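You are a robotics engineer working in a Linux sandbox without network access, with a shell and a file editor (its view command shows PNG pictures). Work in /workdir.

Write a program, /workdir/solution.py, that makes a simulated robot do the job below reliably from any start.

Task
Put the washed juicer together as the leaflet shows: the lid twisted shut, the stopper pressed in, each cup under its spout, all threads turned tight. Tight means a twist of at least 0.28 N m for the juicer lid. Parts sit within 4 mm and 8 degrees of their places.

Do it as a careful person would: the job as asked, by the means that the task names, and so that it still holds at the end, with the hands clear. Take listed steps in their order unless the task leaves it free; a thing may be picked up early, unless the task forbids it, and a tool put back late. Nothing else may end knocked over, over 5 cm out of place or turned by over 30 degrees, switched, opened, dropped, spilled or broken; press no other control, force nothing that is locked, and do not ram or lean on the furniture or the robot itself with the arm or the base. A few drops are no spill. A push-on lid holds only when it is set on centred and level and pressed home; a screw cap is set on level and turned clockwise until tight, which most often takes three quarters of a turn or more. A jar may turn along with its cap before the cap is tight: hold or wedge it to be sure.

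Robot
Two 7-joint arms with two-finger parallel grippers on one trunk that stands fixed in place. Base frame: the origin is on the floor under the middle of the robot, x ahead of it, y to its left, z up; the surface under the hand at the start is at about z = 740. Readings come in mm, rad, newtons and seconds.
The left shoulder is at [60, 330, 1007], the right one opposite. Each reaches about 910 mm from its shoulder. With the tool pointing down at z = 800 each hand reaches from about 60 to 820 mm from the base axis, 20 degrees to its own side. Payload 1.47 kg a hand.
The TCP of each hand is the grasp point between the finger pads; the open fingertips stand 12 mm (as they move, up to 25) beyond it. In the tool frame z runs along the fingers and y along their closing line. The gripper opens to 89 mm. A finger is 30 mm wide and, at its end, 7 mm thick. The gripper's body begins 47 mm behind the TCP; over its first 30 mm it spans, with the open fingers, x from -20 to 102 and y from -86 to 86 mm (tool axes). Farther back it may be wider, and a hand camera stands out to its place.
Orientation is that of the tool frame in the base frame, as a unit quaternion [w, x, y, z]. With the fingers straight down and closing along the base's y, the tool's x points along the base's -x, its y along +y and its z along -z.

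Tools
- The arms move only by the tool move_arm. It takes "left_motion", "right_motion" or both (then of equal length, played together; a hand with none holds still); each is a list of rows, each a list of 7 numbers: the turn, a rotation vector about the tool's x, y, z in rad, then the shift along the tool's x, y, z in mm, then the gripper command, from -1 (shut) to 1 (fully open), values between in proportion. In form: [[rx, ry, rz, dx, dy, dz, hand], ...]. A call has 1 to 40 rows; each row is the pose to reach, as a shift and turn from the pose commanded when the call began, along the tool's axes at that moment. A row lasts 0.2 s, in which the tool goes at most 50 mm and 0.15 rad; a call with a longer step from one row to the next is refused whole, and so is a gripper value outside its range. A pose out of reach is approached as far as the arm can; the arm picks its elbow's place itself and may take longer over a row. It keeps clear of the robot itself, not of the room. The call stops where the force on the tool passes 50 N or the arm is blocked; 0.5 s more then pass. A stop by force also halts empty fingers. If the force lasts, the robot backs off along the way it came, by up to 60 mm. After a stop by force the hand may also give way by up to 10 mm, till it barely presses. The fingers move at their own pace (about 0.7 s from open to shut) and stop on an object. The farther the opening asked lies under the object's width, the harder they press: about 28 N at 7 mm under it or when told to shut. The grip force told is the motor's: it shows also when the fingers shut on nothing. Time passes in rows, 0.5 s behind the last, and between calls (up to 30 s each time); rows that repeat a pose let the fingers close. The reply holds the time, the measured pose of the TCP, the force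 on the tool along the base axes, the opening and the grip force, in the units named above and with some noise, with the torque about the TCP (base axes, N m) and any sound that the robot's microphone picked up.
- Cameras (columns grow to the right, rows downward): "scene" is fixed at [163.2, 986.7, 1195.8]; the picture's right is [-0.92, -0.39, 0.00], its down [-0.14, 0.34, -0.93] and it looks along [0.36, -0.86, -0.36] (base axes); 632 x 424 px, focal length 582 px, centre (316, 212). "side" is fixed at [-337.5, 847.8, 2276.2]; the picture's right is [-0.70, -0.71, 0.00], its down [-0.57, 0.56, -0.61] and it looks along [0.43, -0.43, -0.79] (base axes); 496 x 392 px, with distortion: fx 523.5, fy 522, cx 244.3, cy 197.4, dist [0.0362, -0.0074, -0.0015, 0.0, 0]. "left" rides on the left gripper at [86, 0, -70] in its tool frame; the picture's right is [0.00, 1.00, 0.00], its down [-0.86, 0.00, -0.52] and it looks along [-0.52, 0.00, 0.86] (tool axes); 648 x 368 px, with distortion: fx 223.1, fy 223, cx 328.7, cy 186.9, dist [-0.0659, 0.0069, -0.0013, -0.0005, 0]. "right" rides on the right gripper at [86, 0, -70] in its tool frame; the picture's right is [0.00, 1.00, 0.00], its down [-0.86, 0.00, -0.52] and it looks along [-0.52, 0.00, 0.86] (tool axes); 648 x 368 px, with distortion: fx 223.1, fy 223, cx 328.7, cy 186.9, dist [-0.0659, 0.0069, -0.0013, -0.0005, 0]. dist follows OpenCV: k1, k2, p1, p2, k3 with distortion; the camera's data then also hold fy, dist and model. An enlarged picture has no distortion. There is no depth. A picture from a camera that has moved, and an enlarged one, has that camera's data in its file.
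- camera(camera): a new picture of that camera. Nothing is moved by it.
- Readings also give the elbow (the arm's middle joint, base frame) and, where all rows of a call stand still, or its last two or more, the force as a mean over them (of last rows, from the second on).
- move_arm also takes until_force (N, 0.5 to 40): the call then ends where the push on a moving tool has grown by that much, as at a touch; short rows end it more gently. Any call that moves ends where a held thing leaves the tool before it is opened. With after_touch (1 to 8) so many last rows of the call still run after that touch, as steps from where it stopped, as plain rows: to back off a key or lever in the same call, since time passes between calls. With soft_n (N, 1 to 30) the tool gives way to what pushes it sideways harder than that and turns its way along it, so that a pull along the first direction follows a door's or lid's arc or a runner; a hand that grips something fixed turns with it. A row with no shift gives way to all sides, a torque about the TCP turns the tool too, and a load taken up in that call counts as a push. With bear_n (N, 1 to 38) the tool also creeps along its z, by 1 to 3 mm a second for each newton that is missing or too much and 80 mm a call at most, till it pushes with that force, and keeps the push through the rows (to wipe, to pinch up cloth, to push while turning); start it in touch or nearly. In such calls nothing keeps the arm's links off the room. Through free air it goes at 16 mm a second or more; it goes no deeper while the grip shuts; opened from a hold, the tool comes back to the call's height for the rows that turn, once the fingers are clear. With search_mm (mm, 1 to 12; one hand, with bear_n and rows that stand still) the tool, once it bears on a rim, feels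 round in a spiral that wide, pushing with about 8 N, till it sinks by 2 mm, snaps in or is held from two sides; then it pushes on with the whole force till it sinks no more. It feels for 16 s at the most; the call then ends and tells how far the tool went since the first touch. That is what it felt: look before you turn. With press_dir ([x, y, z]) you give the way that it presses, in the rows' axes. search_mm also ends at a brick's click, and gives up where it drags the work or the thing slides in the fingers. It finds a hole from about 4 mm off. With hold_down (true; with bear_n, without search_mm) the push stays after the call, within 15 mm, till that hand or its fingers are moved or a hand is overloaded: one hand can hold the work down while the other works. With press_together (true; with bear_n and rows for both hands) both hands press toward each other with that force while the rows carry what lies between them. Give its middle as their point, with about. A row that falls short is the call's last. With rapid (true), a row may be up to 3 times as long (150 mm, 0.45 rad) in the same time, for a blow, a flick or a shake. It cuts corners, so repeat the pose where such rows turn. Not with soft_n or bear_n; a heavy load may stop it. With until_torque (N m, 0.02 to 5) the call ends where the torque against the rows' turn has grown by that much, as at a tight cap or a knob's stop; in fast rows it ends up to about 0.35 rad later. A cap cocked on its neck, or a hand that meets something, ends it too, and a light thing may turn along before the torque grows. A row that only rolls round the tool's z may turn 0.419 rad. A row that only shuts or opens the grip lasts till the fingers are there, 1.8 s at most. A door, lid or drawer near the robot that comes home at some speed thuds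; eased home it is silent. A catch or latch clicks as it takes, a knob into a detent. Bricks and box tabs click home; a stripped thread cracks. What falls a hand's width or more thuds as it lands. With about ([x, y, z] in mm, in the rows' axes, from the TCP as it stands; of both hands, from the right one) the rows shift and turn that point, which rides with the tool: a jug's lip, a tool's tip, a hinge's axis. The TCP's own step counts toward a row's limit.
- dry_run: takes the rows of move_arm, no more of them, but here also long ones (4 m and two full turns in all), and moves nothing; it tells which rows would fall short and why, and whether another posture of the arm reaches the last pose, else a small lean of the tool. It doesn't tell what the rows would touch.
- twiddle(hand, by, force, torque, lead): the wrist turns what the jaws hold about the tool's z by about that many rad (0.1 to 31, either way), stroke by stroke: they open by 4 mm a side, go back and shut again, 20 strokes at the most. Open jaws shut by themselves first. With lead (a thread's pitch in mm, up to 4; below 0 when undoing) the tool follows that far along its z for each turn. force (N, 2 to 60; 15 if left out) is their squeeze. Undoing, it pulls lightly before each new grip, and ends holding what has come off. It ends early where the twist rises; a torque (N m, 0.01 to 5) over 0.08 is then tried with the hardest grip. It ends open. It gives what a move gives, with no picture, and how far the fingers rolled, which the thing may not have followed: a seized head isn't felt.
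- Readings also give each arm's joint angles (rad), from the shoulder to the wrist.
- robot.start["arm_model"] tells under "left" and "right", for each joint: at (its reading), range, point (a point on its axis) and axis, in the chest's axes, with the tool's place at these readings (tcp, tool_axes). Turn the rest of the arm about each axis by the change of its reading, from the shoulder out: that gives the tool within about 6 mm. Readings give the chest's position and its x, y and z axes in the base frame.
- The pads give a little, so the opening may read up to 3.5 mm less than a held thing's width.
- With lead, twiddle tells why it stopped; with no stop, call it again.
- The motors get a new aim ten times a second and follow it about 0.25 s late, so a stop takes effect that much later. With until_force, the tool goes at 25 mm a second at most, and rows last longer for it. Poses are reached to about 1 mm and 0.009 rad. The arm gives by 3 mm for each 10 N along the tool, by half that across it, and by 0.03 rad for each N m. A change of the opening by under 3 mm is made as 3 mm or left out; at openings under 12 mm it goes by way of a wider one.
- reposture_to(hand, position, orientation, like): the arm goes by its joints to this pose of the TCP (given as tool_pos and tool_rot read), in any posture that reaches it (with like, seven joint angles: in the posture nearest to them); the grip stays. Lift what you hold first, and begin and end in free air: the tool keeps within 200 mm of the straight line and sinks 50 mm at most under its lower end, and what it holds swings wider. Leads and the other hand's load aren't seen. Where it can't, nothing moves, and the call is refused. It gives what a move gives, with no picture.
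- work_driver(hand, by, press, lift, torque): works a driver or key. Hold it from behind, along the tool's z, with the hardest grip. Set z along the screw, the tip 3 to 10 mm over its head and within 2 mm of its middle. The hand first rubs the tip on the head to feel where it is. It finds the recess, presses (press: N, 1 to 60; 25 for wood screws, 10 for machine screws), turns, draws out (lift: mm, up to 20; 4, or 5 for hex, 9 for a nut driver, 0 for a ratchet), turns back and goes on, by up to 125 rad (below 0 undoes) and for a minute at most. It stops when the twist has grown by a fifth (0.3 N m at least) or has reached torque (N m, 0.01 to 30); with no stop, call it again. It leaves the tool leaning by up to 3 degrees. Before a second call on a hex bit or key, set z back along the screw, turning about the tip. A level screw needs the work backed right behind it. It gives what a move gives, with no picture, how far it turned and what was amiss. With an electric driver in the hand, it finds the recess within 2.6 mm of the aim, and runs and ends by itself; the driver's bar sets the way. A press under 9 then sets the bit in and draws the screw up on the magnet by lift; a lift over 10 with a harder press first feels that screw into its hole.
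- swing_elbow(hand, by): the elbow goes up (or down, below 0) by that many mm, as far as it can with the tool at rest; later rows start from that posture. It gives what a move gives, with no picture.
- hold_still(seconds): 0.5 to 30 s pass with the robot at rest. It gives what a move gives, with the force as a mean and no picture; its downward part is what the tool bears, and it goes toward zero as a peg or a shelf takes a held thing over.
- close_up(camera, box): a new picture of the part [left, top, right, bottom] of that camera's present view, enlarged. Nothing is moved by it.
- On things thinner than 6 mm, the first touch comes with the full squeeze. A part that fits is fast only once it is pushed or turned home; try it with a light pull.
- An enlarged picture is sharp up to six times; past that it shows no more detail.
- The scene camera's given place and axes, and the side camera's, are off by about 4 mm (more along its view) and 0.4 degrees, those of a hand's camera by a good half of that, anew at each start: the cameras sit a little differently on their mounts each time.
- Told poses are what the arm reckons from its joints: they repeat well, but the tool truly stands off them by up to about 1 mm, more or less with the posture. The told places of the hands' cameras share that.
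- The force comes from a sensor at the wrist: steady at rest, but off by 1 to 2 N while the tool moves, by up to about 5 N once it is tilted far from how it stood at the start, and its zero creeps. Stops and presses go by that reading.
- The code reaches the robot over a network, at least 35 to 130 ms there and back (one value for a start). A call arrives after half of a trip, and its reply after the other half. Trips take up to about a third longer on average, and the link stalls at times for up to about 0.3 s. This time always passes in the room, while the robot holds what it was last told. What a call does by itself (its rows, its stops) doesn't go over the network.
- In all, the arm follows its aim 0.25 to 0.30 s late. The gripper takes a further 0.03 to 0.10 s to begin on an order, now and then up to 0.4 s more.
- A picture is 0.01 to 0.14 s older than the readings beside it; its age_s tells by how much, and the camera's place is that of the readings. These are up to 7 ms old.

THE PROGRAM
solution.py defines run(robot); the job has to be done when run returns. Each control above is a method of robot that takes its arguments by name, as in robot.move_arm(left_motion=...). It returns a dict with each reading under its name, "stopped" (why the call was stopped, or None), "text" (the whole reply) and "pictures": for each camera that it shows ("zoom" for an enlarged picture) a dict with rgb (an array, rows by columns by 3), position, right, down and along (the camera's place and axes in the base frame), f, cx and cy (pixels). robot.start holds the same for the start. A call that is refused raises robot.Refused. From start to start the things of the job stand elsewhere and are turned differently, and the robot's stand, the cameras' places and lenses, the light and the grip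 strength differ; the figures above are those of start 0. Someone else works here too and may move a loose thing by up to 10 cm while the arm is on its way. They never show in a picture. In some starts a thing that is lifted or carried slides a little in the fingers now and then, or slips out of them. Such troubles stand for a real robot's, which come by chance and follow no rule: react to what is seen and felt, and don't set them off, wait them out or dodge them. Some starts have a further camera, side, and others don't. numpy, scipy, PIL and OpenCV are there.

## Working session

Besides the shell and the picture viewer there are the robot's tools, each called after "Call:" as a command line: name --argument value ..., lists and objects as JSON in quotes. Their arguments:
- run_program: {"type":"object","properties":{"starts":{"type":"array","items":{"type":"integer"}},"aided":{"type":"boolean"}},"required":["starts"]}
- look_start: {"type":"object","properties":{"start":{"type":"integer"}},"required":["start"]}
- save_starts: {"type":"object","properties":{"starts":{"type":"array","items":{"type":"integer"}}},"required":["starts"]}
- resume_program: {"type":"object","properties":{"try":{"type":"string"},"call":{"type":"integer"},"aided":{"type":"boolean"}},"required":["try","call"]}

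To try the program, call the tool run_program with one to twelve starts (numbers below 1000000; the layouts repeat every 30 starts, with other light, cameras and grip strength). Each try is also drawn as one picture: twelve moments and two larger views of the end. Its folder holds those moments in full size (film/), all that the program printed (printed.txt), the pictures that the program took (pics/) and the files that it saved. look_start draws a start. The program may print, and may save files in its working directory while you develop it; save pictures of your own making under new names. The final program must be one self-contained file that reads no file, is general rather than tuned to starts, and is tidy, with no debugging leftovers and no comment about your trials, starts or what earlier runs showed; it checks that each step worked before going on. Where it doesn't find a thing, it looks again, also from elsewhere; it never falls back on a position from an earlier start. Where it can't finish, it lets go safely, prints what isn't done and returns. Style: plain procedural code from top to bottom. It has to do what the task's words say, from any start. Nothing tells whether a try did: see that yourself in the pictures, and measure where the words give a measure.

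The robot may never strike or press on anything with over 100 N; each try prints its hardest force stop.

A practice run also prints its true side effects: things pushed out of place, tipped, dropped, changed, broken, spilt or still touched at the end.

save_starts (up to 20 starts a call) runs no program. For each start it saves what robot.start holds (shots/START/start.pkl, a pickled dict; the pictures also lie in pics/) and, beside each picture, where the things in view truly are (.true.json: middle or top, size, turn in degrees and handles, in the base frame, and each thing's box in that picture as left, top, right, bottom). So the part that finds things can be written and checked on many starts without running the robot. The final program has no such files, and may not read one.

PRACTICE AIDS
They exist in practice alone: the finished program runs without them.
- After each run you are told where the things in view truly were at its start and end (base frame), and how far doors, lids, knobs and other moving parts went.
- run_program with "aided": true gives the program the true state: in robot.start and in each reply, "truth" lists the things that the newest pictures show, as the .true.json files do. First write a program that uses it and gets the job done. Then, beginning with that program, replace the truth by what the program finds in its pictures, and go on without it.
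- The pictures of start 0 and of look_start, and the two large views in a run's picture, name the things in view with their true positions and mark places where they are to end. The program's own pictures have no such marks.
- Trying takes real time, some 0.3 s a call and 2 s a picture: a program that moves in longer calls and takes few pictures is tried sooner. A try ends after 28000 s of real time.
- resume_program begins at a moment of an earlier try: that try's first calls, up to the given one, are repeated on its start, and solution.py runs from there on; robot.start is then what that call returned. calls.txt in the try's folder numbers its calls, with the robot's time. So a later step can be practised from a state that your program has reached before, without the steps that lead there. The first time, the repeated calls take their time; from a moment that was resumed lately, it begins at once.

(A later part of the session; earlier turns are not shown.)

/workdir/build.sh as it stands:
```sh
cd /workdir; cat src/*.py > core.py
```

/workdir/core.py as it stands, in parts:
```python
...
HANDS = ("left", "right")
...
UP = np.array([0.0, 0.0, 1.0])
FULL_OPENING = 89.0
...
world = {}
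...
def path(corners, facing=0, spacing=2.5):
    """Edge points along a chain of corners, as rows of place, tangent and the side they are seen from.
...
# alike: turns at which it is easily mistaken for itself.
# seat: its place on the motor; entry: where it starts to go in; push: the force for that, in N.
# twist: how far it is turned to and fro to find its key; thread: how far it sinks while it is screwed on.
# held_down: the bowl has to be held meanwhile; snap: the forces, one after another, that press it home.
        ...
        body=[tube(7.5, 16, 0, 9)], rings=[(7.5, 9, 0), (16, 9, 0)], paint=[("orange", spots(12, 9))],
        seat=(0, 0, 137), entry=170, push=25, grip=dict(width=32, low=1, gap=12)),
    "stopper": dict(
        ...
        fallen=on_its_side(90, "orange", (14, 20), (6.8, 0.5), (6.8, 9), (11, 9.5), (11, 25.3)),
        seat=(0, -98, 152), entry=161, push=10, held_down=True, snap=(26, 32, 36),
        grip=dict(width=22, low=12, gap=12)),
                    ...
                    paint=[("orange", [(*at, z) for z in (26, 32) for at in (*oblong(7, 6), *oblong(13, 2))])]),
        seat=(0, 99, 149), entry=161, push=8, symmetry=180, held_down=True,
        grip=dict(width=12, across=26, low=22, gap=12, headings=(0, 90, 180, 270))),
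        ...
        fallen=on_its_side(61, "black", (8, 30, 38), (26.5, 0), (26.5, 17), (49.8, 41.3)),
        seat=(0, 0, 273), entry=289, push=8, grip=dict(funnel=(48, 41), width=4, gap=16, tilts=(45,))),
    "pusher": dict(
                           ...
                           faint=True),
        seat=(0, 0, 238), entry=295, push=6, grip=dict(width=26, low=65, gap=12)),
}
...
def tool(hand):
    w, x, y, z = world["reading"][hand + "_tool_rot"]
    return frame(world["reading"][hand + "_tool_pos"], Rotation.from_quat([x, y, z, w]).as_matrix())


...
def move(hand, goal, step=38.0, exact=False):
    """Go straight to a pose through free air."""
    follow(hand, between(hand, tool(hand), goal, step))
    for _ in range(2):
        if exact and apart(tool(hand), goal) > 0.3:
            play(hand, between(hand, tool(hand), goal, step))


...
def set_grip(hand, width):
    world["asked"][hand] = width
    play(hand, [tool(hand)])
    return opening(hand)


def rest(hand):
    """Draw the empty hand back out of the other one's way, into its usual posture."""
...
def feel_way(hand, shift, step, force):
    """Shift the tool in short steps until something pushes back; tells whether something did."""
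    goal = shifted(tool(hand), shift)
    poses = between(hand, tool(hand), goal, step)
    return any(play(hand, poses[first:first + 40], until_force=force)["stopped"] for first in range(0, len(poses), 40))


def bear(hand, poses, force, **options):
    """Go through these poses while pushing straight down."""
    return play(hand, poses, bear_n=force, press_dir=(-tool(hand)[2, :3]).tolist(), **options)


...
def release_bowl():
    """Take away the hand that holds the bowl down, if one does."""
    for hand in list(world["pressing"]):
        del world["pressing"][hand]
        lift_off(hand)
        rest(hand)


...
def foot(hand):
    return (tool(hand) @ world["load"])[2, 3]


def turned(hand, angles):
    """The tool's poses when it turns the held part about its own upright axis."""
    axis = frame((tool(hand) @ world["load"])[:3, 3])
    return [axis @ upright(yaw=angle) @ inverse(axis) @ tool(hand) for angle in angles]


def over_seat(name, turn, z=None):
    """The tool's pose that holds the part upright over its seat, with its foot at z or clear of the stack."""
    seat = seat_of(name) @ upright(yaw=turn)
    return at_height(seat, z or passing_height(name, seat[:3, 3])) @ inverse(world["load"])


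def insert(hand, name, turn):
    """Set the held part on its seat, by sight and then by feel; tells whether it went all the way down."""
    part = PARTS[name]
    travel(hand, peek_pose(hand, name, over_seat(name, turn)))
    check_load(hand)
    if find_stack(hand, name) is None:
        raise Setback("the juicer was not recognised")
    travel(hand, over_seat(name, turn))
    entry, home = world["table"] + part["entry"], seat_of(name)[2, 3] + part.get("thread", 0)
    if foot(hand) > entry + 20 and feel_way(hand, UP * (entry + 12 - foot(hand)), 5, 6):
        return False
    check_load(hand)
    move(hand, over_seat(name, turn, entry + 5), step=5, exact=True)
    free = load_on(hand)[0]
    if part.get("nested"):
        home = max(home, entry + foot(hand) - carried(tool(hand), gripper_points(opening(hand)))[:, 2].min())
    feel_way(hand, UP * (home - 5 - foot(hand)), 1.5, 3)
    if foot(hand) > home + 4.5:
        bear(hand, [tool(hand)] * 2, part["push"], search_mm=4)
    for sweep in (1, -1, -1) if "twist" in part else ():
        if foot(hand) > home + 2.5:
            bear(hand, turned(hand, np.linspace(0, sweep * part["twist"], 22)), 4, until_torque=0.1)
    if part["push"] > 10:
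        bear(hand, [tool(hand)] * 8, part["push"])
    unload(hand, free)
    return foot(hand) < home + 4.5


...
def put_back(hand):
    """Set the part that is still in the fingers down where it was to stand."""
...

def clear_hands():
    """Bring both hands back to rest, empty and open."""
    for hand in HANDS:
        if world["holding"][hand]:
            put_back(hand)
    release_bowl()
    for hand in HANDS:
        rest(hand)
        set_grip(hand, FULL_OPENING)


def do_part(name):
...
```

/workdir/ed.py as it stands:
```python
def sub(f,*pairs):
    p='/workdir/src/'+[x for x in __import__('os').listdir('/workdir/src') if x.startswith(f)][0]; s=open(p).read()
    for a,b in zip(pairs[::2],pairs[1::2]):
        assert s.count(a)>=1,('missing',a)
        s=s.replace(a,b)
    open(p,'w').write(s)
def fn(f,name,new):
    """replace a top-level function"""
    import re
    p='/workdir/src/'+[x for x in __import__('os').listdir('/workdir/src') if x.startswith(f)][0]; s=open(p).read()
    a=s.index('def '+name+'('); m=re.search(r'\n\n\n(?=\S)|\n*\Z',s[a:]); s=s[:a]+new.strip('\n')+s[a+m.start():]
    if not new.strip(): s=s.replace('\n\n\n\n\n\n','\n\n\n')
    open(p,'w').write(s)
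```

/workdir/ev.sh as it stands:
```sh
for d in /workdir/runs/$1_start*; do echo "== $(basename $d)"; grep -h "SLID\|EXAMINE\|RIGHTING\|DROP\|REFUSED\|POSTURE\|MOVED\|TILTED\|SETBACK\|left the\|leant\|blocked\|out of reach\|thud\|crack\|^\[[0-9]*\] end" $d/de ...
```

```bash
cd /workdir; cat > e12.py <<'EOF'
from ed import *
sub('b',
 '# seat: its place on the motor; entry: where it starts to go in; push: the force for that, in N.\n',
 '# seat: its place on the motor; entry: where it starts to go in; push: the force for that, in N.\n'
 '# margin: how far above its seat it may seem to stop and yet be in, since a slide in the fingers is hard to gauge.\n',
 'seat=(0, 0, 137), entry=170, push=25, grip', 'seat=(0, 0, 137), entry=170, push=25, margin=7, grip',
 'entry=161, push=10, held_down=True', 'entry=161, push=10, margin=4, held_down=True',
 'entry=161, push=8, symmetry=180', 'entry=161, push=8, margin=7, symmetry=180',
 'entry=289, push=8, grip', 'entry=289, push=8, margin=7, grip',
 'entry=295, push=6, grip', 'entry=295, push=6, margin=9, grip')
sub('g',
 'move(hand, over_seat(name, turn, entry + 5), step=5, exact=True)', 'move(hand, over_seat(name, turn, entry + 7), step=5, exact=True)',
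 '''    feel_way(hand, UP * (home - 5 - foot(hand)), 1.5, 3)
    if foot(hand) > home + 4.5:
''','''    deep_enough = home + part.get("margin", 4.5)
    feel_way(hand, UP * (home - 6 - foot(hand)), 1.5, 3)
    if foot(hand) > deep_enough:
''',
 '''        if foot(hand) > home + 2.5:
            bear(hand, turned(hand, np.linspace(0, sweep * part["twist"], 22)), 4, until_torque=0.1)
''','''        poses = turned(hand, np.linspace(0, sweep * part["twist"], 22))
        if foot(hand) > home + 2.5 and bear(hand, poses, 4, until_torque=0.1)["stopped"]:
            bear(hand, [tool(hand)] * 8, part["push"])
''',
 'return foot(hand) < home + 4.5', 'return foot(hand) < deep_enough')
fn('g','clear_hands','''
def clear_hands():
    """Bring both hands back to rest, empty and open."""
    release_bowl()
    for hand in HANDS:
        if world["holding"][hand]:
            put_back(hand)
    for hand in HANDS:
        rest(hand)
        set_grip(hand, FULL_OPENING)
''')
EOF
python e12.py && sh build.sh && awk 'length>120' core.py; python -c "import core"; 
cat > solution.py <<'EOF'
import sys; sys.path.insert(0,'/workdir')
import core, dev
def run(robot):
    ins=core.insert; left={'gate':3,'stopper':0}
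    def insert(hand,name,turn):
        ok=ins(hand,name,turn)
        if left.get(name,0)>0 and robot.start['left_tool_pos'][0]>0 and FORCE(robot):
            left[name]-=1; print('forced failure',name,ok); return False
        return ok
    core.insert=insert
    dev.run(core, robot)
def FORCE(robot): return True
EOF
grep -n "held_down\|def release_bowl" core.py | head
```

```text
189:# held_down: the bowl has to be held meanwhile; snap: the forces, one after another, that press it home.
228:        seat=(0, -98, 152), entry=161, push=10, margin=4, held_down=True, snap=(26, 32, 36),
239:        seat=(0, 99, 149), entry=161, push=8, margin=7, symmetry=180, held_down=True,
338:    if PARTS[name].get("held_down") and "bowl" in world["fitted"]:
522:    if part.get("held_down"):
1410:def release_bowl():
1564:    if part.get("held_down"):
```

Call:
run_program --starts '[1]' --aided true

```text
start 1: the program ran to its end; ended at 1084 s after 809 calls; force stops 0; side effects: none; picture: runs/036_start1/film.png
truly, at the start (base frame, mm): juicer motor middle [652.0, 21.0, 825.0], turned -93.0 degrees; black pulp cup middle [488.0, 233.0, 794.0], turned -90.0 degrees; white juice cup middle [486.0, -400.0, 794.0], turned -90.0 degrees; juicing bowl middle [700.0, 325.0, 777.0], turned -90.0 degrees; orange shaft seal middle [606.0, -205.0, 748.0], turned -90.0 degrees; white wiper cage middle [708.0, -232.0, 776.0], turned -90.0 degrees; juicer strainer middle [711.0, -380.0, 782.0], turned -90.0 degrees; brown auger middle [586.0, 255.0, 784.0], turned -90.0 degrees; black hopper middle [505.0, -230.0, 765.0], turned -90.0 degrees; red pusher middle [590.0, -400.0, 790.0], turned -90.0 degrees; orange pulp gate middle [563.0, -327.0, 762.0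], turned -90.0 degrees; juicer lid middle [518.0, 388.0, 798.0], turned -90.0 degrees; orange juice stopper middle [596.0, -270.0, 757.0], turned -90.0 degrees; green tray middle [608.0, -305.0, 748.0], turned -90.0 degrees
truly, at the end (base frame, mm): juicer motor middle [652.0, 21.0, 825.0], turned -93.0 degrees; black pulp cup middle [658.0, 126.0, 800.0], turned -143.0 degrees; white juice cup middle [647.0, -83.0, 800.0], turned -18.0 degrees; juicing bowl middle [653.0, 21.0, 898.0], turned -91.0 degrees; orange shaft seal middle [652.0, 21.0, 881.0], turned -70.0 degrees; white wiper cage middle [652.0, 22.0, 909.0], turned -92.0 degrees; juicer strainer middle [652.0, 22.0, 915.0], turned -18.0 degrees; brown auger middle [653.0, 21.0, 927.0], turned -93.0 degrees; black hopper middle [652.0, 22.0, 1034.0], turned -50.0 degrees; red pusher middle [653.0, 22.0, 1024.0], turned -3.0 degrees; orange pulp gate middle [655.0, 120.0, 907.0], turned -92.0 degrees; juicer lid middle [653.0, 21.0, 975.0], turned 99.0 degrees; orange juice stopper middle [650.0, -77.0, 905.0], turned -62.0 degrees; tea towel middle [200.0, -675.0, 999.0], its own corners [[416.0, -669.0, 847.0], [-3.0, -663.0, 833.0], [-12.0, -682.0, 852.0], [395.0, -691.0, 835.0]], 6% lying open
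forced failure gate True
forced failure gate True
forced failure gate True
gate: it would not go in
The juicer is put together.
```

```bash
cd /workdir; sh ev.sh 036; awk '/=====/{p=index($0,"===== gate")} p' runs/036_start1/dev.txt | grep -v "load_on\|plan \|check_load\|find_stack" | cut -c1-220
```

```text
== 036_start1
[390] SETBACK gate it would not go in
[430] SLID gate tool frame [-2.4 -0.   2.7  2. ] base [ 0.   0.1 -3.6] z 969.0 reposture<follow_by_joints<travel
[746] MOVED gate [-4.  1.  0.] to [656. 120. 889.] tilt 0 last seen at call 745 during hopper bear<insert<insert
[746] MOVED stopper [6. 0. 0.] to [650. -77. 892.] tilt 0 last seen at call 745 during hopper bear<insert<insert
[809] end table 739.5786691503145 elbow {'left': (346.1, 439), 'right': (344.0, 806)}
[304] ===== gate t=394 wall 357
[315] #100 sight gate mark 0.76 chg [ 2.2  1.2  0.3  0.   0.  -1. ] err [ 0.   0.1 -0.1] yaw 0.8 lean 0.0
[319] #101 take gate mark 0.60 chg [-0.2  0.2  0.5  0.   0.  -0.4] err [-0.1  0.3  0.4] yaw 0.4 lean 0.0
[323] feel_way<take<fit_part left {'until_force': 6} tcp 794.8 F [ 0.5 -0.1  0.2] Tz -0.07 op 38.0 
[340] feel_way<touch<hold_bowl right {'until_force': 3} tcp 955.3 F [ 0.1 -0.2  0.8] Tz 0.01 op 0.0 stopped in row 12 (right hand): touch
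[341] bear<hold_bowl<fit_part right {'bear_n': 16, 'hold_down': True} tcp 955.3 F [-3.4 -2.1 15.9] Tz 0.02 op 0.0 
[354] feel_way<insert<insert left {'until_force': 3} foot 890.2 F [ 1.4 -0.7  0.2] Tz -0.02 op 25.2 stopped in row 14 (left hand): touch
[370] feel_way<insert<insert left {'until_force': 3} foot 902.4 F [ 0.1 -0.6  0.9] Tz -0.04 op 25.2 stopped in row 8 (left hand): touch
[371] bear<insert<insert left {'bear_n': 8, 'search_mm': 4} foot 890.2 F [-0.3 -1.7  1.4] Tz -0.07 op 25.2 the left tool went since the first touch: [-0.1, 0.5, -11.9] / stopped in row 2 (left hand): it sank and bears ag
[387] feel_way<insert<insert left {'until_force': 3} foot 903.4 F [ 0.5 -0.6  0.3] Tz -0.04 op 25.2 stopped in row 6 (left hand): touch
[388] bear<insert<insert left {'bear_n': 8, 'search_mm': 4} foot 890.2 F [ 1.1 -0.2  1. ] Tz -0.06 op 25.2 the left tool went since the first touch: [0.1, 0.4, -12.4] / stopped in row 2 (left hand): it sank and bears aga
[390] SETBACK gate it would not go in
[402] feel_way<put_back<clear_hands left {'until_force': 3} foot 744.7 F [ 0.8 -0.4  0.5] Tz -0.09 op 25.2 stopped in row 19 (left hand): touch
[404] feel_way<let_go<put_back left {'until_force': 10} tcp 821.7 F [ 0.6 -0.2  0.5] Tz -0.09 op 35.2 
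[413] ===== gate t=532 wall 502
[420] #132 sight gate mark 0.78 chg [ 0.7 -0.   0.3  0.   0.   0. ] err [0.6 0.3 0.7] yaw 0.4 lean 0.0
[424] #133 take gate mark 0.56 chg [-0.4 -0.3  0.1  0.   0.   0. ] err [ 0.2 -0.   0.8] yaw 0.4 lean 0.0
[426] feel_way<take<fit_part left {'until_force': 6} tcp 795.0 F [ 0.1 -0.1  0.4] Tz -0.01 op 38.0 
[430] SLID gate tool frame [-2.4 -0.   2.7  2. ] base [ 0.   0.1 -3.6] z 969.0 reposture<follow_by_joints<travel
[443] feel_way<touch<hold_bowl right {'until_force': 3} tcp 955.1 F [-0.1 -0.6  0.7] Tz 0.00 op 0.0 stopped in row 11 (right hand): touch
[444] bear<hold_bowl<fit_part right {'bear_n': 16, 'hold_down': True} tcp 955.5 F [-3.7 -2.6 15.9] Tz 0.02 op 0.0 
[457] feel_way<insert<insert left {'until_force': 3} foot 905.9 F [ 1.3 -0.6  0.4] Tz -0.05 op 25.2 stopped in row 4 (left hand): touch
[458] bear<insert<insert left {'bear_n': 8, 'search_mm': 4} foot 893.4 F [ 1.  -2.2  8. ] Tz -0.02 op 24.8 the left tool went since the first touch: [0.2, -0.3, -0.1]
[470] feel_way<let_go<fit_part left {'until_force': 10} tcp 971.3 F [ 0.4 -0.3  0.7] Tz -0.07 op 35.2 
[481] #146 check_seat gate mark 0.54 chg [ 0.6  0.1  1.6 -1.   0.4  0.2] err [ 0.2 -0.7  1.2] yaw 0.0 lean 1.1
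```

View /workdir/runs/036_start1/film.png

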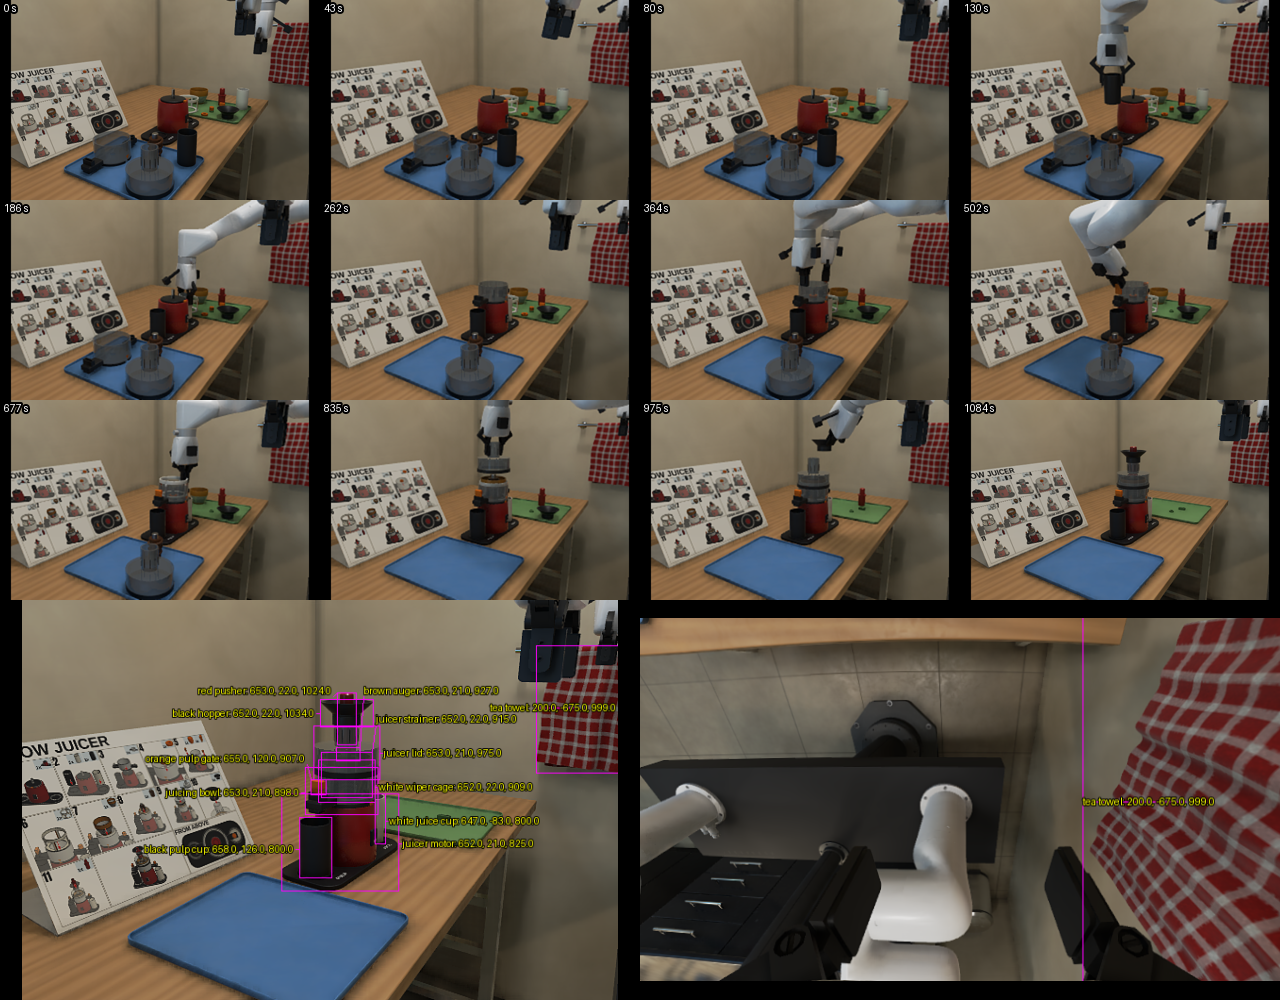

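```bash
cd /workdir; cp core.py solution.py; cp -r src src_v2; grep -n "truth\|open(\|import " solution.py; wc -l solution.py
```

```text
7:import functools
8:import itertools
9:import re
11:import cv2
12:import numpy as np
13:from scipy.optimize import least_squares
14:from scipy.spatial.transform import Rotation
1675 solution.py
```

Call:
run_program --starts '[64,70,72,74,75,76,78,79,80,81,90,97]'

```text
start 64: the program ran to its end; ended at 1029 s after 739 calls; force stops 0; side effects: none; picture: runs/037_start64/film.png
truly, at the start (base frame, mm): juicer motor middle [592.0, 61.0, 825.0], turned -87.0 degrees; black pulp cup middle [421.0, 281.0, 794.0], turned -90.0 degrees; white juice cup middle [436.0, -350.0, 794.0], turned -90.0 degrees; juicing bowl middle [633.0, 373.0, 777.0], turned -90.0 degrees; orange shaft seal middle [556.0, -155.0, 748.0], turned -90.0 degrees; white wiper cage middle [658.0, -182.0, 776.0], turned -90.0 degrees; juicer strainer middle [661.0, -330.0, 782.0], turned -90.0 degrees; brown auger middle [519.0, 303.0, 784.0], turned -90.0 degrees; black hopper middle [455.0, -180.0, 765.0], turned -90.0 degrees; red pusher middle [540.0, -350.0, 790.0], turned -90.0 degrees; orange pulp gate middle [513.0, -277.0, 762.0], turned -90.0 degrees; juicer lid middle [451.0, 436.0, 798.0], turned -90.0 degrees; orange juice stopper middle [546.0, -220.0, 757.0], turned -90.0 degrees
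truly, at the end (base frame, mm): juicer motor middle [592.0, 61.0, 825.0], turned -87.0 degrees; black pulp cup middle [588.0, 165.0, 800.0], turned -147.0 degrees; white juice cup middle [599.0, -43.0, 800.0], turned -28.0 degrees; juicing bowl middle [593.0, 60.0, 898.0], turned -89.0 degrees; orange shaft seal middle [593.0, 60.0, 881.0], turned -62.0 degrees; white wiper cage middle [593.0, 61.0, 909.0], turned -88.0 degrees; juicer strainer middle [592.0, 61.0, 915.0], turned -14.0 degrees; brown auger middle [593.0, 62.0, 927.0], turned -87.0 degrees; black hopper middle [593.0, 61.0, 1034.0], turned -100.0 degrees; red pusher middle [594.0, 61.0, 1024.0], turned -88.0 degrees; orange pulp gate middle [591.0, 159.0, 907.0], turned -89.0 degrees; juicer lid middle [593.0, 60.0, 975.0], turned 57.0 degrees; orange juice stopper middle [595.0, -38.0, 905.0], turned -75.0 degrees; tea towel middle [150.0, -625.0, 999.0], its own corners [[366.0, -619.0, 847.0], [-53.0, -613.0, 833.0], [-62.0, -632.0, 852.0], [345.0, -641.0, 835.0]], 6% lying open
black cup: the black cup is not where it was
The juicer is put together.

start 70: the program ran to its end; ended at 998 s after 723 calls; force stops 0; side effects: none; picture: runs/037_start70/film.png
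truly, at the start (base frame, mm): juicer motor middle [638.0, 100.0, 825.0], turned -93.0 degrees; black pulp cup middle [487.0, 314.0, 794.0], turned -88.0 degrees; white juice cup middle [486.0, -300.0, 794.0], turned -90.0 degrees; juicing bowl middle [696.0, 412.0, 777.0], turned -88.0 degrees; orange shaft seal middle [606.0, -105.0, 748.0], turned -90.0 degrees; white wiper cage middle [708.0, -132.0, 776.0], turned -90.0 degrees; juicer strainer middle [711.0, -280.0, 782.0], turned -90.0 degrees; brown auger middle [584.0, 339.0, 784.0], turned -88.0 degrees; black hopper middle [505.0, -130.0, 765.0], turned -90.0 degrees; red pusher middle [590.0, -300.0, 790.0], turned -90.0 degrees; orange pulp gate middle [563.0, -227.0, 762.0], turned -90.0 degrees; juicer lid middle [513.0, 470.0, 798.0], turned -88.0 degrees; orange juice stopper middle [596.0, -170.0, 757.0], turned -90.0 degrees
truly, at the end (base frame, mm): juicer motor middle [639.0, 100.0, 825.0], turned -93.0 degrees; black pulp cup middle [644.0, 204.0, 800.0], turned -157.0 degrees; white juice cup middle [633.0, -5.0, 800.0], turned -34.0 degrees; juicing bowl middle [639.0, 100.0, 898.0], turned -93.0 degrees; orange shaft seal middle [639.0, 100.0, 881.0], turned -77.0 degrees; white wiper cage middle [639.0, 101.0, 909.0], turned -93.0 degrees; juicer strainer middle [638.0, 101.0, 915.0], turned -36.0 degrees; brown auger middle [639.0, 100.0, 927.0], turned -93.0 degrees; black hopper middle [640.0, 99.0, 1034.0], turned -47.0 degrees; red pusher middle [639.0, 99.0, 1024.0], turned 0.0 degrees; orange pulp gate middle [645.0, 199.0, 907.0], turned -94.0 degrees; juicer lid middle [639.0, 100.0, 975.0], turned 69.0 degrees; orange juice stopper middle [634.0, 2.0, 905.0], turned -75.0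 degrees; tea towel middle [200.0, -575.0, 999.0], its own corners [[415.0, -569.0, 847.0], [-3.0, -563.0, 833.0], [-12.0, -582.0, 852.0], [395.0, -591.0, 835.0]], 6% lying open
black cup: the black cup is not where it was
The juicer is put together.

start 72: the program ran to its end; ended at 871 s after 655 calls; force stops 0; side effects: none; picture: runs/037_start72/film.png
truly, at the start (base frame, mm): juicer motor middle [546.0, -30.0, 825.0], turned -89.0 degrees; black pulp cup middle [388.0, 183.0, 794.0], turned -90.0 degrees; white juice cup middle [387.0, -443.0, 794.0], turned -93.0 degrees; juicing bowl middle [600.0, 275.0, 777.0], turned -90.0 degrees; orange shaft seal middle [517.0, -254.0, 748.0], turned -93.0 degrees; white wiper cage middle [617.0, -287.0, 776.0], turned -93.0 degrees; juicer strainer middle [613.0, -434.0, 782.0], turned -93.0 degrees; brown auger middle [486.0, 205.0, 784.0], turned -90.0 degrees; black hopper middle [415.0, -274.0, 765.0], turned -93.0 degrees; red pusher middle [491.0, -448.0, 790.0], turned -93.0 degrees; orange pulp gate middle [468.0, -374.0, 762.0], turned -93.0 degrees; juicer lid middle [418.0, 338.0, 798.0], turned -90.0 degrees; orange juice stopper middle [504.0, -319.0, 757.0], turned -93.0 degrees; green tray middle [514.0, -354.0, 748.0], turned -93.0 degrees; blue tray middle [508.0, 275.0, 746.0], turned -90.0 degrees
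truly, at the end (base frame, mm): juicer motor middle [546.0, -30.0, 825.0], turned -89.0 degrees; black pulp cup middle [544.0, 74.0, 800.0], turned -119.0 degrees; white juice cup middle [548.0, -134.0, 800.0], turned -17.0 degrees; juicing bowl middle [546.0, -31.0, 898.0], turned -89.0 degrees; orange shaft seal middle [545.0, -31.0, 881.0], turned -65.0 degrees; white wiper cage middle [546.0, -31.0, 909.0], turned -97.0 degrees; juicer strainer middle [546.0, -31.0, 915.0], turned -47.0 degrees; brown auger middle [547.0, -30.0, 927.0], turned -89.0 degrees; black hopper middle [545.0, -31.0, 1034.0], turned -65.0 degrees; red pusher middle [544.0, -31.0, 1024.0], turned -16.0 degrees; orange pulp gate middle [543.0, 68.0, 907.0], turned -89.0 degrees; juicer lid middle [546.0, -31.0, 975.0], turned 72.0 degrees; orange juice stopper middle [548.0, -129.0, 905.0], turned -75.0 degrees; tea towel middle [100.0, -725.0, 999.0], its own corners [[315.0, -719.0, 847.0], [-103.0, -713.0, 833.0], [-112.0, -732.0, 852.0], [295.0, -741.0, 835.0]], 6% lying open
The juicer is put together.

start 74: the program ran to its end; ended at 919 s after 670 calls; force stops 0; side effects: none; picture: runs/037_start74/film.png
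truly, at the start (base frame, mm): juicer motor middle [553.0, 66.0, 825.0], turned -85.0 degrees; black pulp cup middle [388.0, 283.0, 794.0], turned -90.0 degrees; white juice cup middle [386.0, -350.0, 794.0], turned -90.0 degrees; juicing bowl middle [600.0, 375.0, 777.0], turned -90.0 degrees; orange shaft seal middle [506.0, -155.0, 748.0], turned -90.0 degrees; white wiper cage middle [608.0, -182.0, 776.0], turned -90.0 degrees; juicer strainer middle [611.0, -330.0, 782.0], turned -90.0 degrees; brown auger middle [486.0, 305.0, 784.0], turned -90.0 degrees; black hopper middle [405.0, -180.0, 765.0], turned -90.0 degrees; red pusher middle [490.0, -350.0, 790.0], turned -90.0 degrees; orange pulp gate middle [463.0, -277.0, 762.0], turned -90.0 degrees; juicer lid middle [418.0, 438.0, 798.0], turned -90.0 degrees; orange juice stopper middle [496.0, -220.0, 757.0], turned -90.0 degrees; green tray middle [508.0, -255.0, 748.0], turned -90.0 degrees
truly, at the end (base frame, mm): juicer motor middle [554.0, 66.0, 825.0], turned -85.0 degrees; black pulp cup middle [544.0, 170.0, 800.0], turned -130.0 degrees; white juice cup middle [562.0, -38.0, 800.0], turned -25.0 degrees; juicing bowl middle [554.0, 65.0, 898.0], turned -87.0 degrees; orange shaft seal middle [554.0, 65.0, 881.0], turned -59.0 degrees; white wiper cage middle [555.0, 65.0, 909.0], turned -88.0 degrees; juicer strainer middle [556.0, 65.0, 915.0], turned -72.0 degrees; brown auger middle [554.0, 65.0, 927.0], turned -89.0 degrees; black hopper middle [555.0, 66.0, 1034.0], turned -100.0 degrees; red pusher middle [555.0, 67.0, 1024.0], turned -100.0 degrees; orange pulp gate middle [549.0, 164.0, 907.0], turned -86.0 degrees; juicer lid middle [554.0, 65.0, 975.0], turned 58.0 degrees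; orange juice stopper middle [560.0, -33.0, 905.0], turned -70.0 degrees; tea towel middle [100.0, -625.0, 999.0], its own corners [[315.0, -619.0, 847.0], [-103.0, -613.0, 833.0], [-112.0, -632.0, 852.0], [295.0, -641.0, 835.0]], 6% lying open
The juicer is put together.

start 75: the program ran to its end; ended at 946 s after 693 calls; force stops 0; side effects: none; picture: runs/037_start75/film.png
truly, at the start (base frame, mm): juicer motor middle [605.0, 63.0, 825.0], turned -88.0 degrees; black pulp cup middle [440.0, 282.0, 794.0], turned -89.0 degrees; white juice cup middle [436.0, -350.0, 794.0], turned -90.0 degrees; juicing bowl middle [651.0, 376.0, 777.0], turned -89.0 degrees; orange shaft seal middle [556.0, -155.0, 748.0], turned -90.0 degrees; white wiper cage middle [658.0, -182.0, 776.0], turned -90.0 degrees; juicer strainer middle [661.0, -330.0, 782.0], turned -90.0 degrees; brown auger middle [538.0, 305.0, 784.0], turned -89.0 degrees; black hopper middle [455.0, -180.0, 765.0], turned -90.0 degrees; red pusher middle [540.0, -350.0, 790.0], turned -90.0 degrees; orange pulp gate middle [513.0, -277.0, 762.0], turned -90.0 degrees; juicer lid middle [468.0, 437.0, 798.0], turned -89.0 degrees; orange juice stopper middle [546.0, -220.0, 757.0], turned -90.0 degrees; green tray middle [558.0, -255.0, 748.0], turned -90.0 degrees
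truly, at the end (base frame, mm): juicer motor middle [605.0, 63.0, 825.0], turned -88.0 degrees; black pulp cup middle [602.0, 166.0, 800.0], turned -148.0 degrees; white juice cup middle [609.0, -42.0, 800.0], turned -29.0 degrees; juicing bowl middle [604.0, 63.0, 898.0], turned -88.0 degrees; orange shaft seal middle [604.0, 63.0, 881.0], turned -73.0 degrees; white wiper cage middle [604.0, 62.0, 909.0], turned -89.0 degrees; juicer strainer middle [605.0, 62.0, 915.0], turned -105.0 degrees; brown auger middle [604.0, 62.0, 927.0], turned -88.0 degrees; black hopper middle [604.0, 63.0, 1034.0], turned -51.0 degrees; red pusher middle [604.0, 64.0, 1024.0], turned -88.0 degrees; orange pulp gate middle [601.0, 162.0, 907.0], turned -89.0 degrees; juicer lid middle [604.0, 63.0, 975.0], turned 57.0 degrees; orange juice stopper middle [607.0, -35.0, 905.0], turned -74.0 degrees; tea towel middle [150.0, -625.0, 999.0], its own corners [[366.0, -619.0, 847.0], [-53.0, -613.0, 833.0], [-62.0, -632.0, 852.0], [345.0, -641.0, 835.0]], 6% lying open
The juicer is put together.

start 76: the program ran to its end; ended at 956 s after 703 calls; force stops 0; side effects: none; picture: runs/037_start76/film.png
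truly, at the start (base frame, mm): juicer motor middle [546.0, 99.0, 825.0], turned -86.0 degrees; black pulp cup middle [388.0, 333.0, 794.0], turned -90.0 degrees; white juice cup middle [386.0, -300.0, 794.0], turned -90.0 degrees; juicing bowl middle [600.0, 425.0, 777.0], turned -90.0 degrees; orange shaft seal middle [506.0, -105.0, 748.0], turned -90.0 degrees; white wiper cage middle [608.0, -132.0, 776.0], turned -90.0 degrees; juicer strainer middle [611.0, -280.0, 782.0], turned -90.0 degrees; brown auger middle [486.0, 355.0, 784.0], turned -90.0 degrees; black hopper middle [405.0, -130.0, 765.0], turned -90.0 degrees; red pusher middle [490.0, -300.0, 790.0], turned -90.0 degrees; orange pulp gate middle [463.0, -227.0, 762.0], turned -90.0 degrees; juicer lid middle [418.0, 488.0, 798.0], turned -90.0 degrees; orange juice stopper middle [496.0, -170.0, 757.0], turned -90.0 degrees; green tray middle [508.0, -205.0, 748.0], turned -90.0 degrees
truly, at the end (base frame, mm): juicer motor middle [546.0, 99.0, 825.0], turned -86.0 degrees; black pulp cup middle [538.0, 204.0, 800.0], turned -146.0 degrees; white juice cup middle [554.0, -5.0, 800.0], turned -26.0 degrees; juicing bowl middle [546.0, 99.0, 898.0], turned -88.0 degrees; orange shaft seal middle [546.0, 99.0, 881.0], turned -44.0 degrees; white wiper cage middle [547.0, 98.0, 909.0], turned -87.0 degrees; juicer strainer middle [547.0, 98.0, 915.0], turned -90.0 degrees; brown auger middle [546.0, 99.0, 927.0], turned -94.0 degrees; black hopper middle [545.0, 99.0, 1034.0], turned -58.0 degrees; red pusher middle [545.0, 100.0, 1024.0], turned -84.0 degrees; orange pulp gate middle [542.0, 197.0, 907.0], turned -89.0 degrees; juicer lid middle [546.0, 99.0, 975.0], turned 40.0 degrees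; orange juice stopper middle [550.0, 1.0, 905.0], turned -73.0 degrees; tea towel middle [100.0, -575.0, 999.0], its own corners [[315.0, -569.0, 847.0], [-103.0, -563.0, 833.0], [-112.0, -582.0, 852.0], [295.0, -591.0, 835.0]], 6% lying open
The juicer is put together.

start 78: the program ran to its end; ended at 1002 s after 718 calls; force stops 0; side effects: none; picture: runs/037_start78/film.png
truly, at the start (base frame, mm): juicer motor middle [642.0, 69.0, 825.0], turned -85.0 degrees; black pulp cup middle [488.0, 283.0, 794.0], turned -90.0 degrees; white juice cup middle [486.0, -350.0, 794.0], turned -90.0 degrees; juicing bowl middle [700.0, 375.0, 777.0], turned -90.0 degrees; orange shaft seal middle [606.0, -155.0, 748.0], turned -90.0 degrees; white wiper cage middle [708.0, -182.0, 776.0], turned -90.0 degrees; juicer strainer middle [711.0, -330.0, 782.0], turned -90.0 degrees; brown auger middle [586.0, 305.0, 784.0], turned -90.0 degrees; black hopper middle [505.0, -180.0, 765.0], turned -90.0 degrees; red pusher middle [590.0, -350.0, 790.0], turned -90.0 degrees; orange pulp gate middle [563.0, -277.0, 762.0], turned -90.0 degrees; juicer lid middle [518.0, 438.0, 798.0], turned -90.0 degrees; orange juice stopper middle [596.0, -220.0, 757.0], turned -90.0 degrees; green tray middle [608.0, -255.0, 748.0], turned -90.0 degrees
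truly, at the end (base frame, mm): juicer motor middle [642.0, 69.0, 825.0], turned -85.0 degrees; black pulp cup middle [633.0, 172.0, 800.0], turned -145.0 degrees; white juice cup middle [652.0, -35.0, 800.0], turned -25.0 degrees; juicing bowl middle [643.0, 69.0, 898.0], turned -84.0 degrees; orange shaft seal middle [642.0, 69.0, 881.0], turned -45.0 degrees; white wiper cage middle [642.0, 69.0, 909.0], turned -83.0 degrees; juicer strainer middle [642.0, 69.0, 915.0], turned -23.0 degrees; brown auger middle [642.0, 69.0, 927.0], turned -85.0 degrees; black hopper middle [643.0, 69.0, 1034.0], turned -37.0 degrees; red pusher middle [643.0, 70.0, 1024.0], turned 2.0 degrees; orange pulp gate middle [632.0, 167.0, 907.0], turned -85.0 degrees; juicer lid middle [643.0, 69.0, 975.0], turned 63.0 degrees; orange juice stopper middle [653.0, -29.0, 905.0], turned -80.0 degrees; tea towel middle [200.0, -625.0, 999.0], its own corners [[416.0, -619.0, 847.0], [-3.0, -613.0, 833.0], [-12.0, -632.0, 852.0], [395.0, -641.0, 835.0]], 6% lying open
hopper: the hopper is not where it was
The juicer is put together.

start 79: the program ran to its end; ended at 921 s after 673 calls; force stops 0; side effects: none; picture: runs/037_start79/film.png
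truly, at the start (base frame, mm): juicer motor middle [541.0, 106.0, 825.0], turned -94.0 degrees; black pulp cup middle [393.0, 328.0, 794.0], turned -90.0 degrees; white juice cup middle [386.0, -300.0, 794.0], turned -90.0 degrees; juicing bowl middle [605.0, 419.0, 777.0], turned -90.0 degrees; orange shaft seal middle [506.0, -105.0, 748.0], turned -90.0 degrees; white wiper cage middle [608.0, -132.0, 776.0], turned -90.0 degrees; juicer strainer middle [611.0, -280.0, 782.0], turned -90.0 degrees; brown auger middle [491.0, 350.0, 784.0], turned -90.0 degrees; black hopper middle [405.0, -130.0, 765.0], turned -90.0 degrees; red pusher middle [490.0, -300.0, 790.0], turned -90.0 degrees; orange pulp gate middle [463.0, -227.0, 762.0], turned -90.0 degrees; juicer lid middle [424.0, 483.0, 798.0], turned -90.0 degrees; orange juice stopper middle [496.0, -170.0, 757.0], turned -90.0 degrees; green tray middle [508.0, -205.0, 748.0], turned -90.0 degrees
truly, at the end (base frame, mm): juicer motor middle [541.0, 106.0, 825.0], turned -94.0 degrees; black pulp cup middle [551.0, 210.0, 800.0], turned -157.0 degrees; white juice cup middle [532.0, 2.0, 800.0], turned -35.0 degrees; juicing bowl middle [541.0, 106.0, 898.0], turned -96.0 degrees; orange shaft seal middle [541.0, 105.0, 881.0], turned -32.0 degrees; white wiper cage middle [541.0, 105.0, 909.0], turned -97.0 degrees; juicer strainer middle [540.0, 105.0, 915.0], turned -81.0 degrees; brown auger middle [542.0, 106.0, 927.0], turned -101.0 degrees; black hopper middle [540.0, 106.0, 1034.0], turned -95.0 degrees; red pusher middle [541.0, 107.0, 1024.0], turned -95.0 degrees; orange pulp gate middle [551.0, 204.0, 907.0], turned -96.0 degrees; juicer lid middle [541.0, 106.0, 975.0], turned 48.0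 degrees; orange juice stopper middle [531.0, 8.0, 905.0], turned -79.0 degrees; tea towel middle [100.0, -575.0, 999.0], its own corners [[316.0, -569.0, 847.0], [-103.0, -563.0, 833.0], [-112.0, -582.0, 852.0], [295.0, -591.0, 835.0]], 6% lying open
The juicer is put together.

start 80: the program ran to its end; ended at 1021 s after 712 calls; force stops 0; side effects: none; picture: runs/037_start80/film.png
truly, at the start (base frame, mm): juicer motor middle [599.0, 127.0, 825.0], turned -90.0 degrees; black pulp cup middle [438.0, 333.0, 794.0], turned -90.0 degrees; white juice cup middle [433.0, -297.0, 794.0], turned -95.0 degrees; juicing bowl middle [650.0, 425.0, 777.0], turned -90.0 degrees; orange shaft seal middle [570.0, -114.0, 748.0], turned -95.0 degrees; white wiper cage middle [669.0, -150.0, 776.0], turned -95.0 degrees; juicer strainer middle [659.0, -298.0, 782.0], turned -95.0 degrees; brown auger middle [536.0, 355.0, 784.0], turned -90.0 degrees; black hopper middle [467.0, -129.0, 765.0], turned -95.0 degrees; red pusher middle [536.0, -307.0, 790.0], turned -95.0 degrees; orange pulp gate middle [516.0, -231.0, 762.0], turned -95.0 degrees; juicer lid middle [468.0, 488.0, 798.0], turned -90.0 degrees; orange juice stopper middle [554.0, -178.0, 757.0], turned -95.0 degrees; green tray middle [563.0, -214.0, 748.0], turned -95.0 degrees
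truly, at the end (base frame, mm): juicer motor middle [600.0, 127.0, 825.0], turned -90.0 degrees; black pulp cup middle [599.0, 231.0, 800.0], turned -150.0 degrees; white juice cup middle [601.0, 22.0, 800.0], turned -57.0 degrees; juicing bowl middle [600.0, 126.0, 898.0], turned -91.0 degrees; orange shaft seal middle [600.0, 126.0, 881.0], turned -83.0 degrees; white wiper cage middle [600.0, 127.0, 909.0], turned -91.0 degrees; juicer strainer middle [600.0, 128.0, 915.0], turned -35.0 degrees; brown auger middle [600.0, 127.0, 927.0], turned -90.0 degrees; black hopper middle [601.0, 126.0, 1034.0], turned -51.0 degrees; red pusher middle [600.0, 125.0, 1024.0], turned -6.0 degrees; orange pulp gate middle [602.0, 225.0, 907.0], turned -91.0 degrees; juicer lid middle [600.0, 126.0, 975.0], turned 71.0 degrees; orange juice stopper middle [598.0, 28.0, 905.0], turned -83.0 degrees; tea towel middle [150.0, -575.0, 999.0], its own corners [[366.0, -569.0, 847.0], [-53.0, -563.0, 833.0], [-62.0, -582.0, 852.0], [345.0, -591.0, 835.0]], 6% lying open
white cup: the white cup is not where it was
The juicer is put together.

start 81: the program ran to its end; ended at 946 s after 667 calls; force stops 0; side effects: none; picture: runs/037_start81/film.png
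truly, at the start (base frame, mm): juicer motor middle [602.0, 109.0, 825.0], turned -89.0 degrees; black pulp cup middle [444.0, 330.0, 794.0], turned -91.0 degrees; white juice cup middle [439.0, -304.0, 794.0], turned -91.0 degrees; juicing bowl middle [657.0, 419.0, 777.0], turned -91.0 degrees; orange shaft seal middle [561.0, -110.0, 748.0], turned -91.0 degrees; white wiper cage middle [663.0, -138.0, 776.0], turned -91.0 degrees; juicer strainer middle [664.0, -286.0, 782.0], turned -91.0 degrees; brown auger middle [542.0, 351.0, 784.0], turned -91.0 degrees; black hopper middle [460.0, -134.0, 765.0], turned -91.0 degrees; red pusher middle [543.0, -305.0, 790.0], turned -91.0 degrees; orange pulp gate middle [517.0, -232.0, 762.0], turned -91.0 degrees; juicer lid middle [476.0, 485.0, 798.0], turned -91.0 degrees; orange juice stopper middle [550.0, -175.0, 757.0], turned -91.0 degrees; green tray middle [562.0, -210.0, 748.0], turned -91.0 degrees; blue tray middle [565.0, 420.0, 746.0], turned -91.0 degrees
truly, at the end (base frame, mm): juicer motor middle [602.0, 109.0, 825.0], turned -89.0 degrees; black pulp cup middle [600.0, 212.0, 800.0], turned -149.0 degrees; white juice cup middle [604.0, 5.0, 800.0], turned -29.0 degrees; juicing bowl middle [602.0, 109.0, 898.0], turned -90.0 degrees; orange shaft seal middle [602.0, 109.0, 881.0], turned -76.0 degrees; white wiper cage middle [601.0, 109.0, 909.0], turned -91.0 degrees; juicer strainer middle [602.0, 108.0, 915.0], turned -92.0 degrees; brown auger middle [603.0, 109.0, 927.0], turned -89.0 degrees; black hopper middle [601.0, 109.0, 1034.0], turned -46.0 degrees; red pusher middle [602.0, 110.0, 1024.0], turned -14.0 degrees; orange pulp gate middle [603.0, 207.0, 907.0], turned -90.0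 degrees; juicer lid middle [602.0, 109.0, 975.0], turned 55.0 degrees; orange juice stopper middle [601.0, 11.0, 905.0], turned -71.0 degrees; tea towel middle [150.0, -575.0, 999.0], its own corners [[366.0, -569.0, 847.0], [-53.0, -563.0, 833.0], [-62.0, -582.0, 852.0], [345.0, -591.0, 835.0]], 6% lying open
The juicer is put together.

start 90: the program ran to its end; ended at 919 s after 681 calls; force stops 0; side effects: none; picture: runs/037_start90/film.png
truly, at the start (base frame, mm): juicer motor middle [506.0, 109.0, 825.0], turned -96.0 degrees; black pulp cup middle [330.0, 325.0, 794.0], turned -90.0 degrees; white juice cup middle [336.0, -300.0, 794.0], turned -90.0 degrees; juicing bowl middle [542.0, 417.0, 777.0], turned -90.0 degrees; orange shaft seal middle [456.0, -105.0, 748.0], turned -90.0 degrees; white wiper cage middle [558.0, -132.0, 776.0], turned -90.0 degrees; juicer strainer middle [561.0, -280.0, 782.0], turned -90.0 degrees; brown auger middle [428.0, 347.0, 784.0], turned -90.0 degrees; black hopper middle [355.0, -130.0, 765.0], turned -90.0 degrees; red pusher middle [440.0, -300.0, 790.0], turned -90.0 degrees; orange pulp gate middle [413.0, -227.0, 762.0], turned -90.0 degrees; juicer lid middle [360.0, 480.0, 798.0], turned -90.0 degrees; orange juice stopper middle [446.0, -170.0, 757.0], turned -90.0 degrees; green tray middle [458.0, -205.0, 748.0], turned -90.0 degrees
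truly, at the end (base frame, mm): juicer motor middle [506.0, 110.0, 825.0], turned -96.0 degrees; black pulp cup middle [518.0, 213.0, 800.0], turned 99.0 degrees; white juice cup middle [494.0, 6.0, 800.0], turned -126.0 degrees; juicing bowl middle [507.0, 109.0, 898.0], turned -98.0 degrees; orange shaft seal middle [507.0, 109.0, 881.0], turned -59.0 degrees; white wiper cage middle [507.0, 110.0, 909.0], turned -98.0 degrees; juicer strainer middle [507.0, 110.0, 915.0], turned -54.0 degrees; brown auger middle [507.0, 110.0, 927.0], turned -96.0 degrees; black hopper middle [507.0, 110.0, 1034.0], turned -96.0 degrees; red pusher middle [508.0, 110.0, 1024.0], turned -82.0 degrees; orange pulp gate middle [520.0, 208.0, 907.0], turned -97.0 degrees; juicer lid middle [507.0, 109.0, 975.0], turned 49.0 degrees; orange juice stopper middle [494.0, 12.0, 905.0], turned -67.0 degrees; tea towel middle [50.0, -575.0, 999.0], its own corners [[265.0, -569.0, 847.0], [-153.0, -563.0, 833.0], [-162.0, -582.0, 852.0], [245.0, -591.0, 835.0]], 6% lying open; blue tray middle [450.0, 417.0, 746.0], turned -90.0 degrees
The juicer is put together.

start 97: the program ran to its end; ended at 1009 s after 721 calls; force stops 0; side effects: none; picture: runs/037_start97/film.png
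truly, at the start (base frame, mm): juicer motor middle [646.0, 14.0, 825.0], turned -85.0 degrees; black pulp cup middle [492.0, 231.0, 794.0], turned -91.0 degrees; white juice cup middle [486.0, -400.0, 794.0], turned -90.0 degrees; juicing bowl middle [705.0, 320.0, 777.0], turned -91.0 degrees; orange shaft seal middle [606.0, -205.0, 748.0], turned -90.0 degrees; white wiper cage middle [708.0, -232.0, 776.0], turned -90.0 degrees; juicer strainer middle [711.0, -380.0, 782.0], turned -90.0 degrees; brown auger middle [590.0, 252.0, 784.0], turned -91.0 degrees; black hopper middle [505.0, -230.0, 765.0], turned -90.0 degrees; red pusher middle [590.0, -400.0, 790.0], turned -90.0 degrees; orange pulp gate middle [563.0, -327.0, 762.0], turned -90.0 degrees; juicer lid middle [524.0, 386.0, 798.0], turned -91.0 degrees; orange juice stopper middle [596.0, -270.0, 757.0], turned -90.0 degrees; green tray middle [608.0, -305.0, 748.0], turned -90.0 degrees
truly, at the end (base frame, mm): juicer motor middle [646.0, 14.0, 825.0], turned -85.0 degrees; black pulp cup middle [636.0, 116.0, 800.0], turned -131.0 degrees; white juice cup middle [656.0, -90.0, 800.0], turned -7.0 degrees; juicing bowl middle [645.0, 13.0, 898.0], turned -87.0 degrees; orange shaft seal middle [645.0, 13.0, 881.0], turned -90.0 degrees; white wiper cage middle [646.0, 13.0, 909.0], turned -87.0 degrees; juicer strainer middle [647.0, 13.0, 915.0], turned -27.0 degrees; brown auger middle [646.0, 13.0, 927.0], turned -84.0 degrees; black hopper middle [645.0, 12.0, 1034.0], turned -42.0 degrees; red pusher middle [646.0, 13.0, 1024.0], turned 1.0 degrees; orange pulp gate middle [639.0, 112.0, 907.0], turned -87.0 degrees; juicer lid middle [645.0, 13.0, 975.0], turned 102.0 degrees; orange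 juice stopper middle [651.0, -85.0, 905.0], turned -72.0 degrees; tea towel middle [200.0, -675.0, 999.0], its own corners [[416.0, -669.0, 847.0], [-3.0, -663.0, 833.0], [-12.0, -682.0, 852.0], [395.0, -691.0, 835.0]], 6% lying open
strainer: the strainer is not where it was
The juicer is put together.
```

```bash
cd /workdir; ls runs/037_start64; ls runs/037_start64/film | tail -4; tail -5 runs/037_start64/calls.txt | cut -c1-300; grep -n "until_torque" runs/037_start64/calls.txt | cut -c1-200 | tail -5; cat runs/037_start64/printed.txt
```

```text
calls.txt
film
film.png
pics
printed.txt
solution.py
08_612s.png
09_756s.png
10_885s.png
11_1029s.png
735 1023.6 s reposture_to
736 1025.0 s reposture_to
737 1026.2 s reposture_to
738 1027.3 s reposture_to
739 1028.8 s move_arm
black cup: the black cup is not where it was
The juicer is put together.
```

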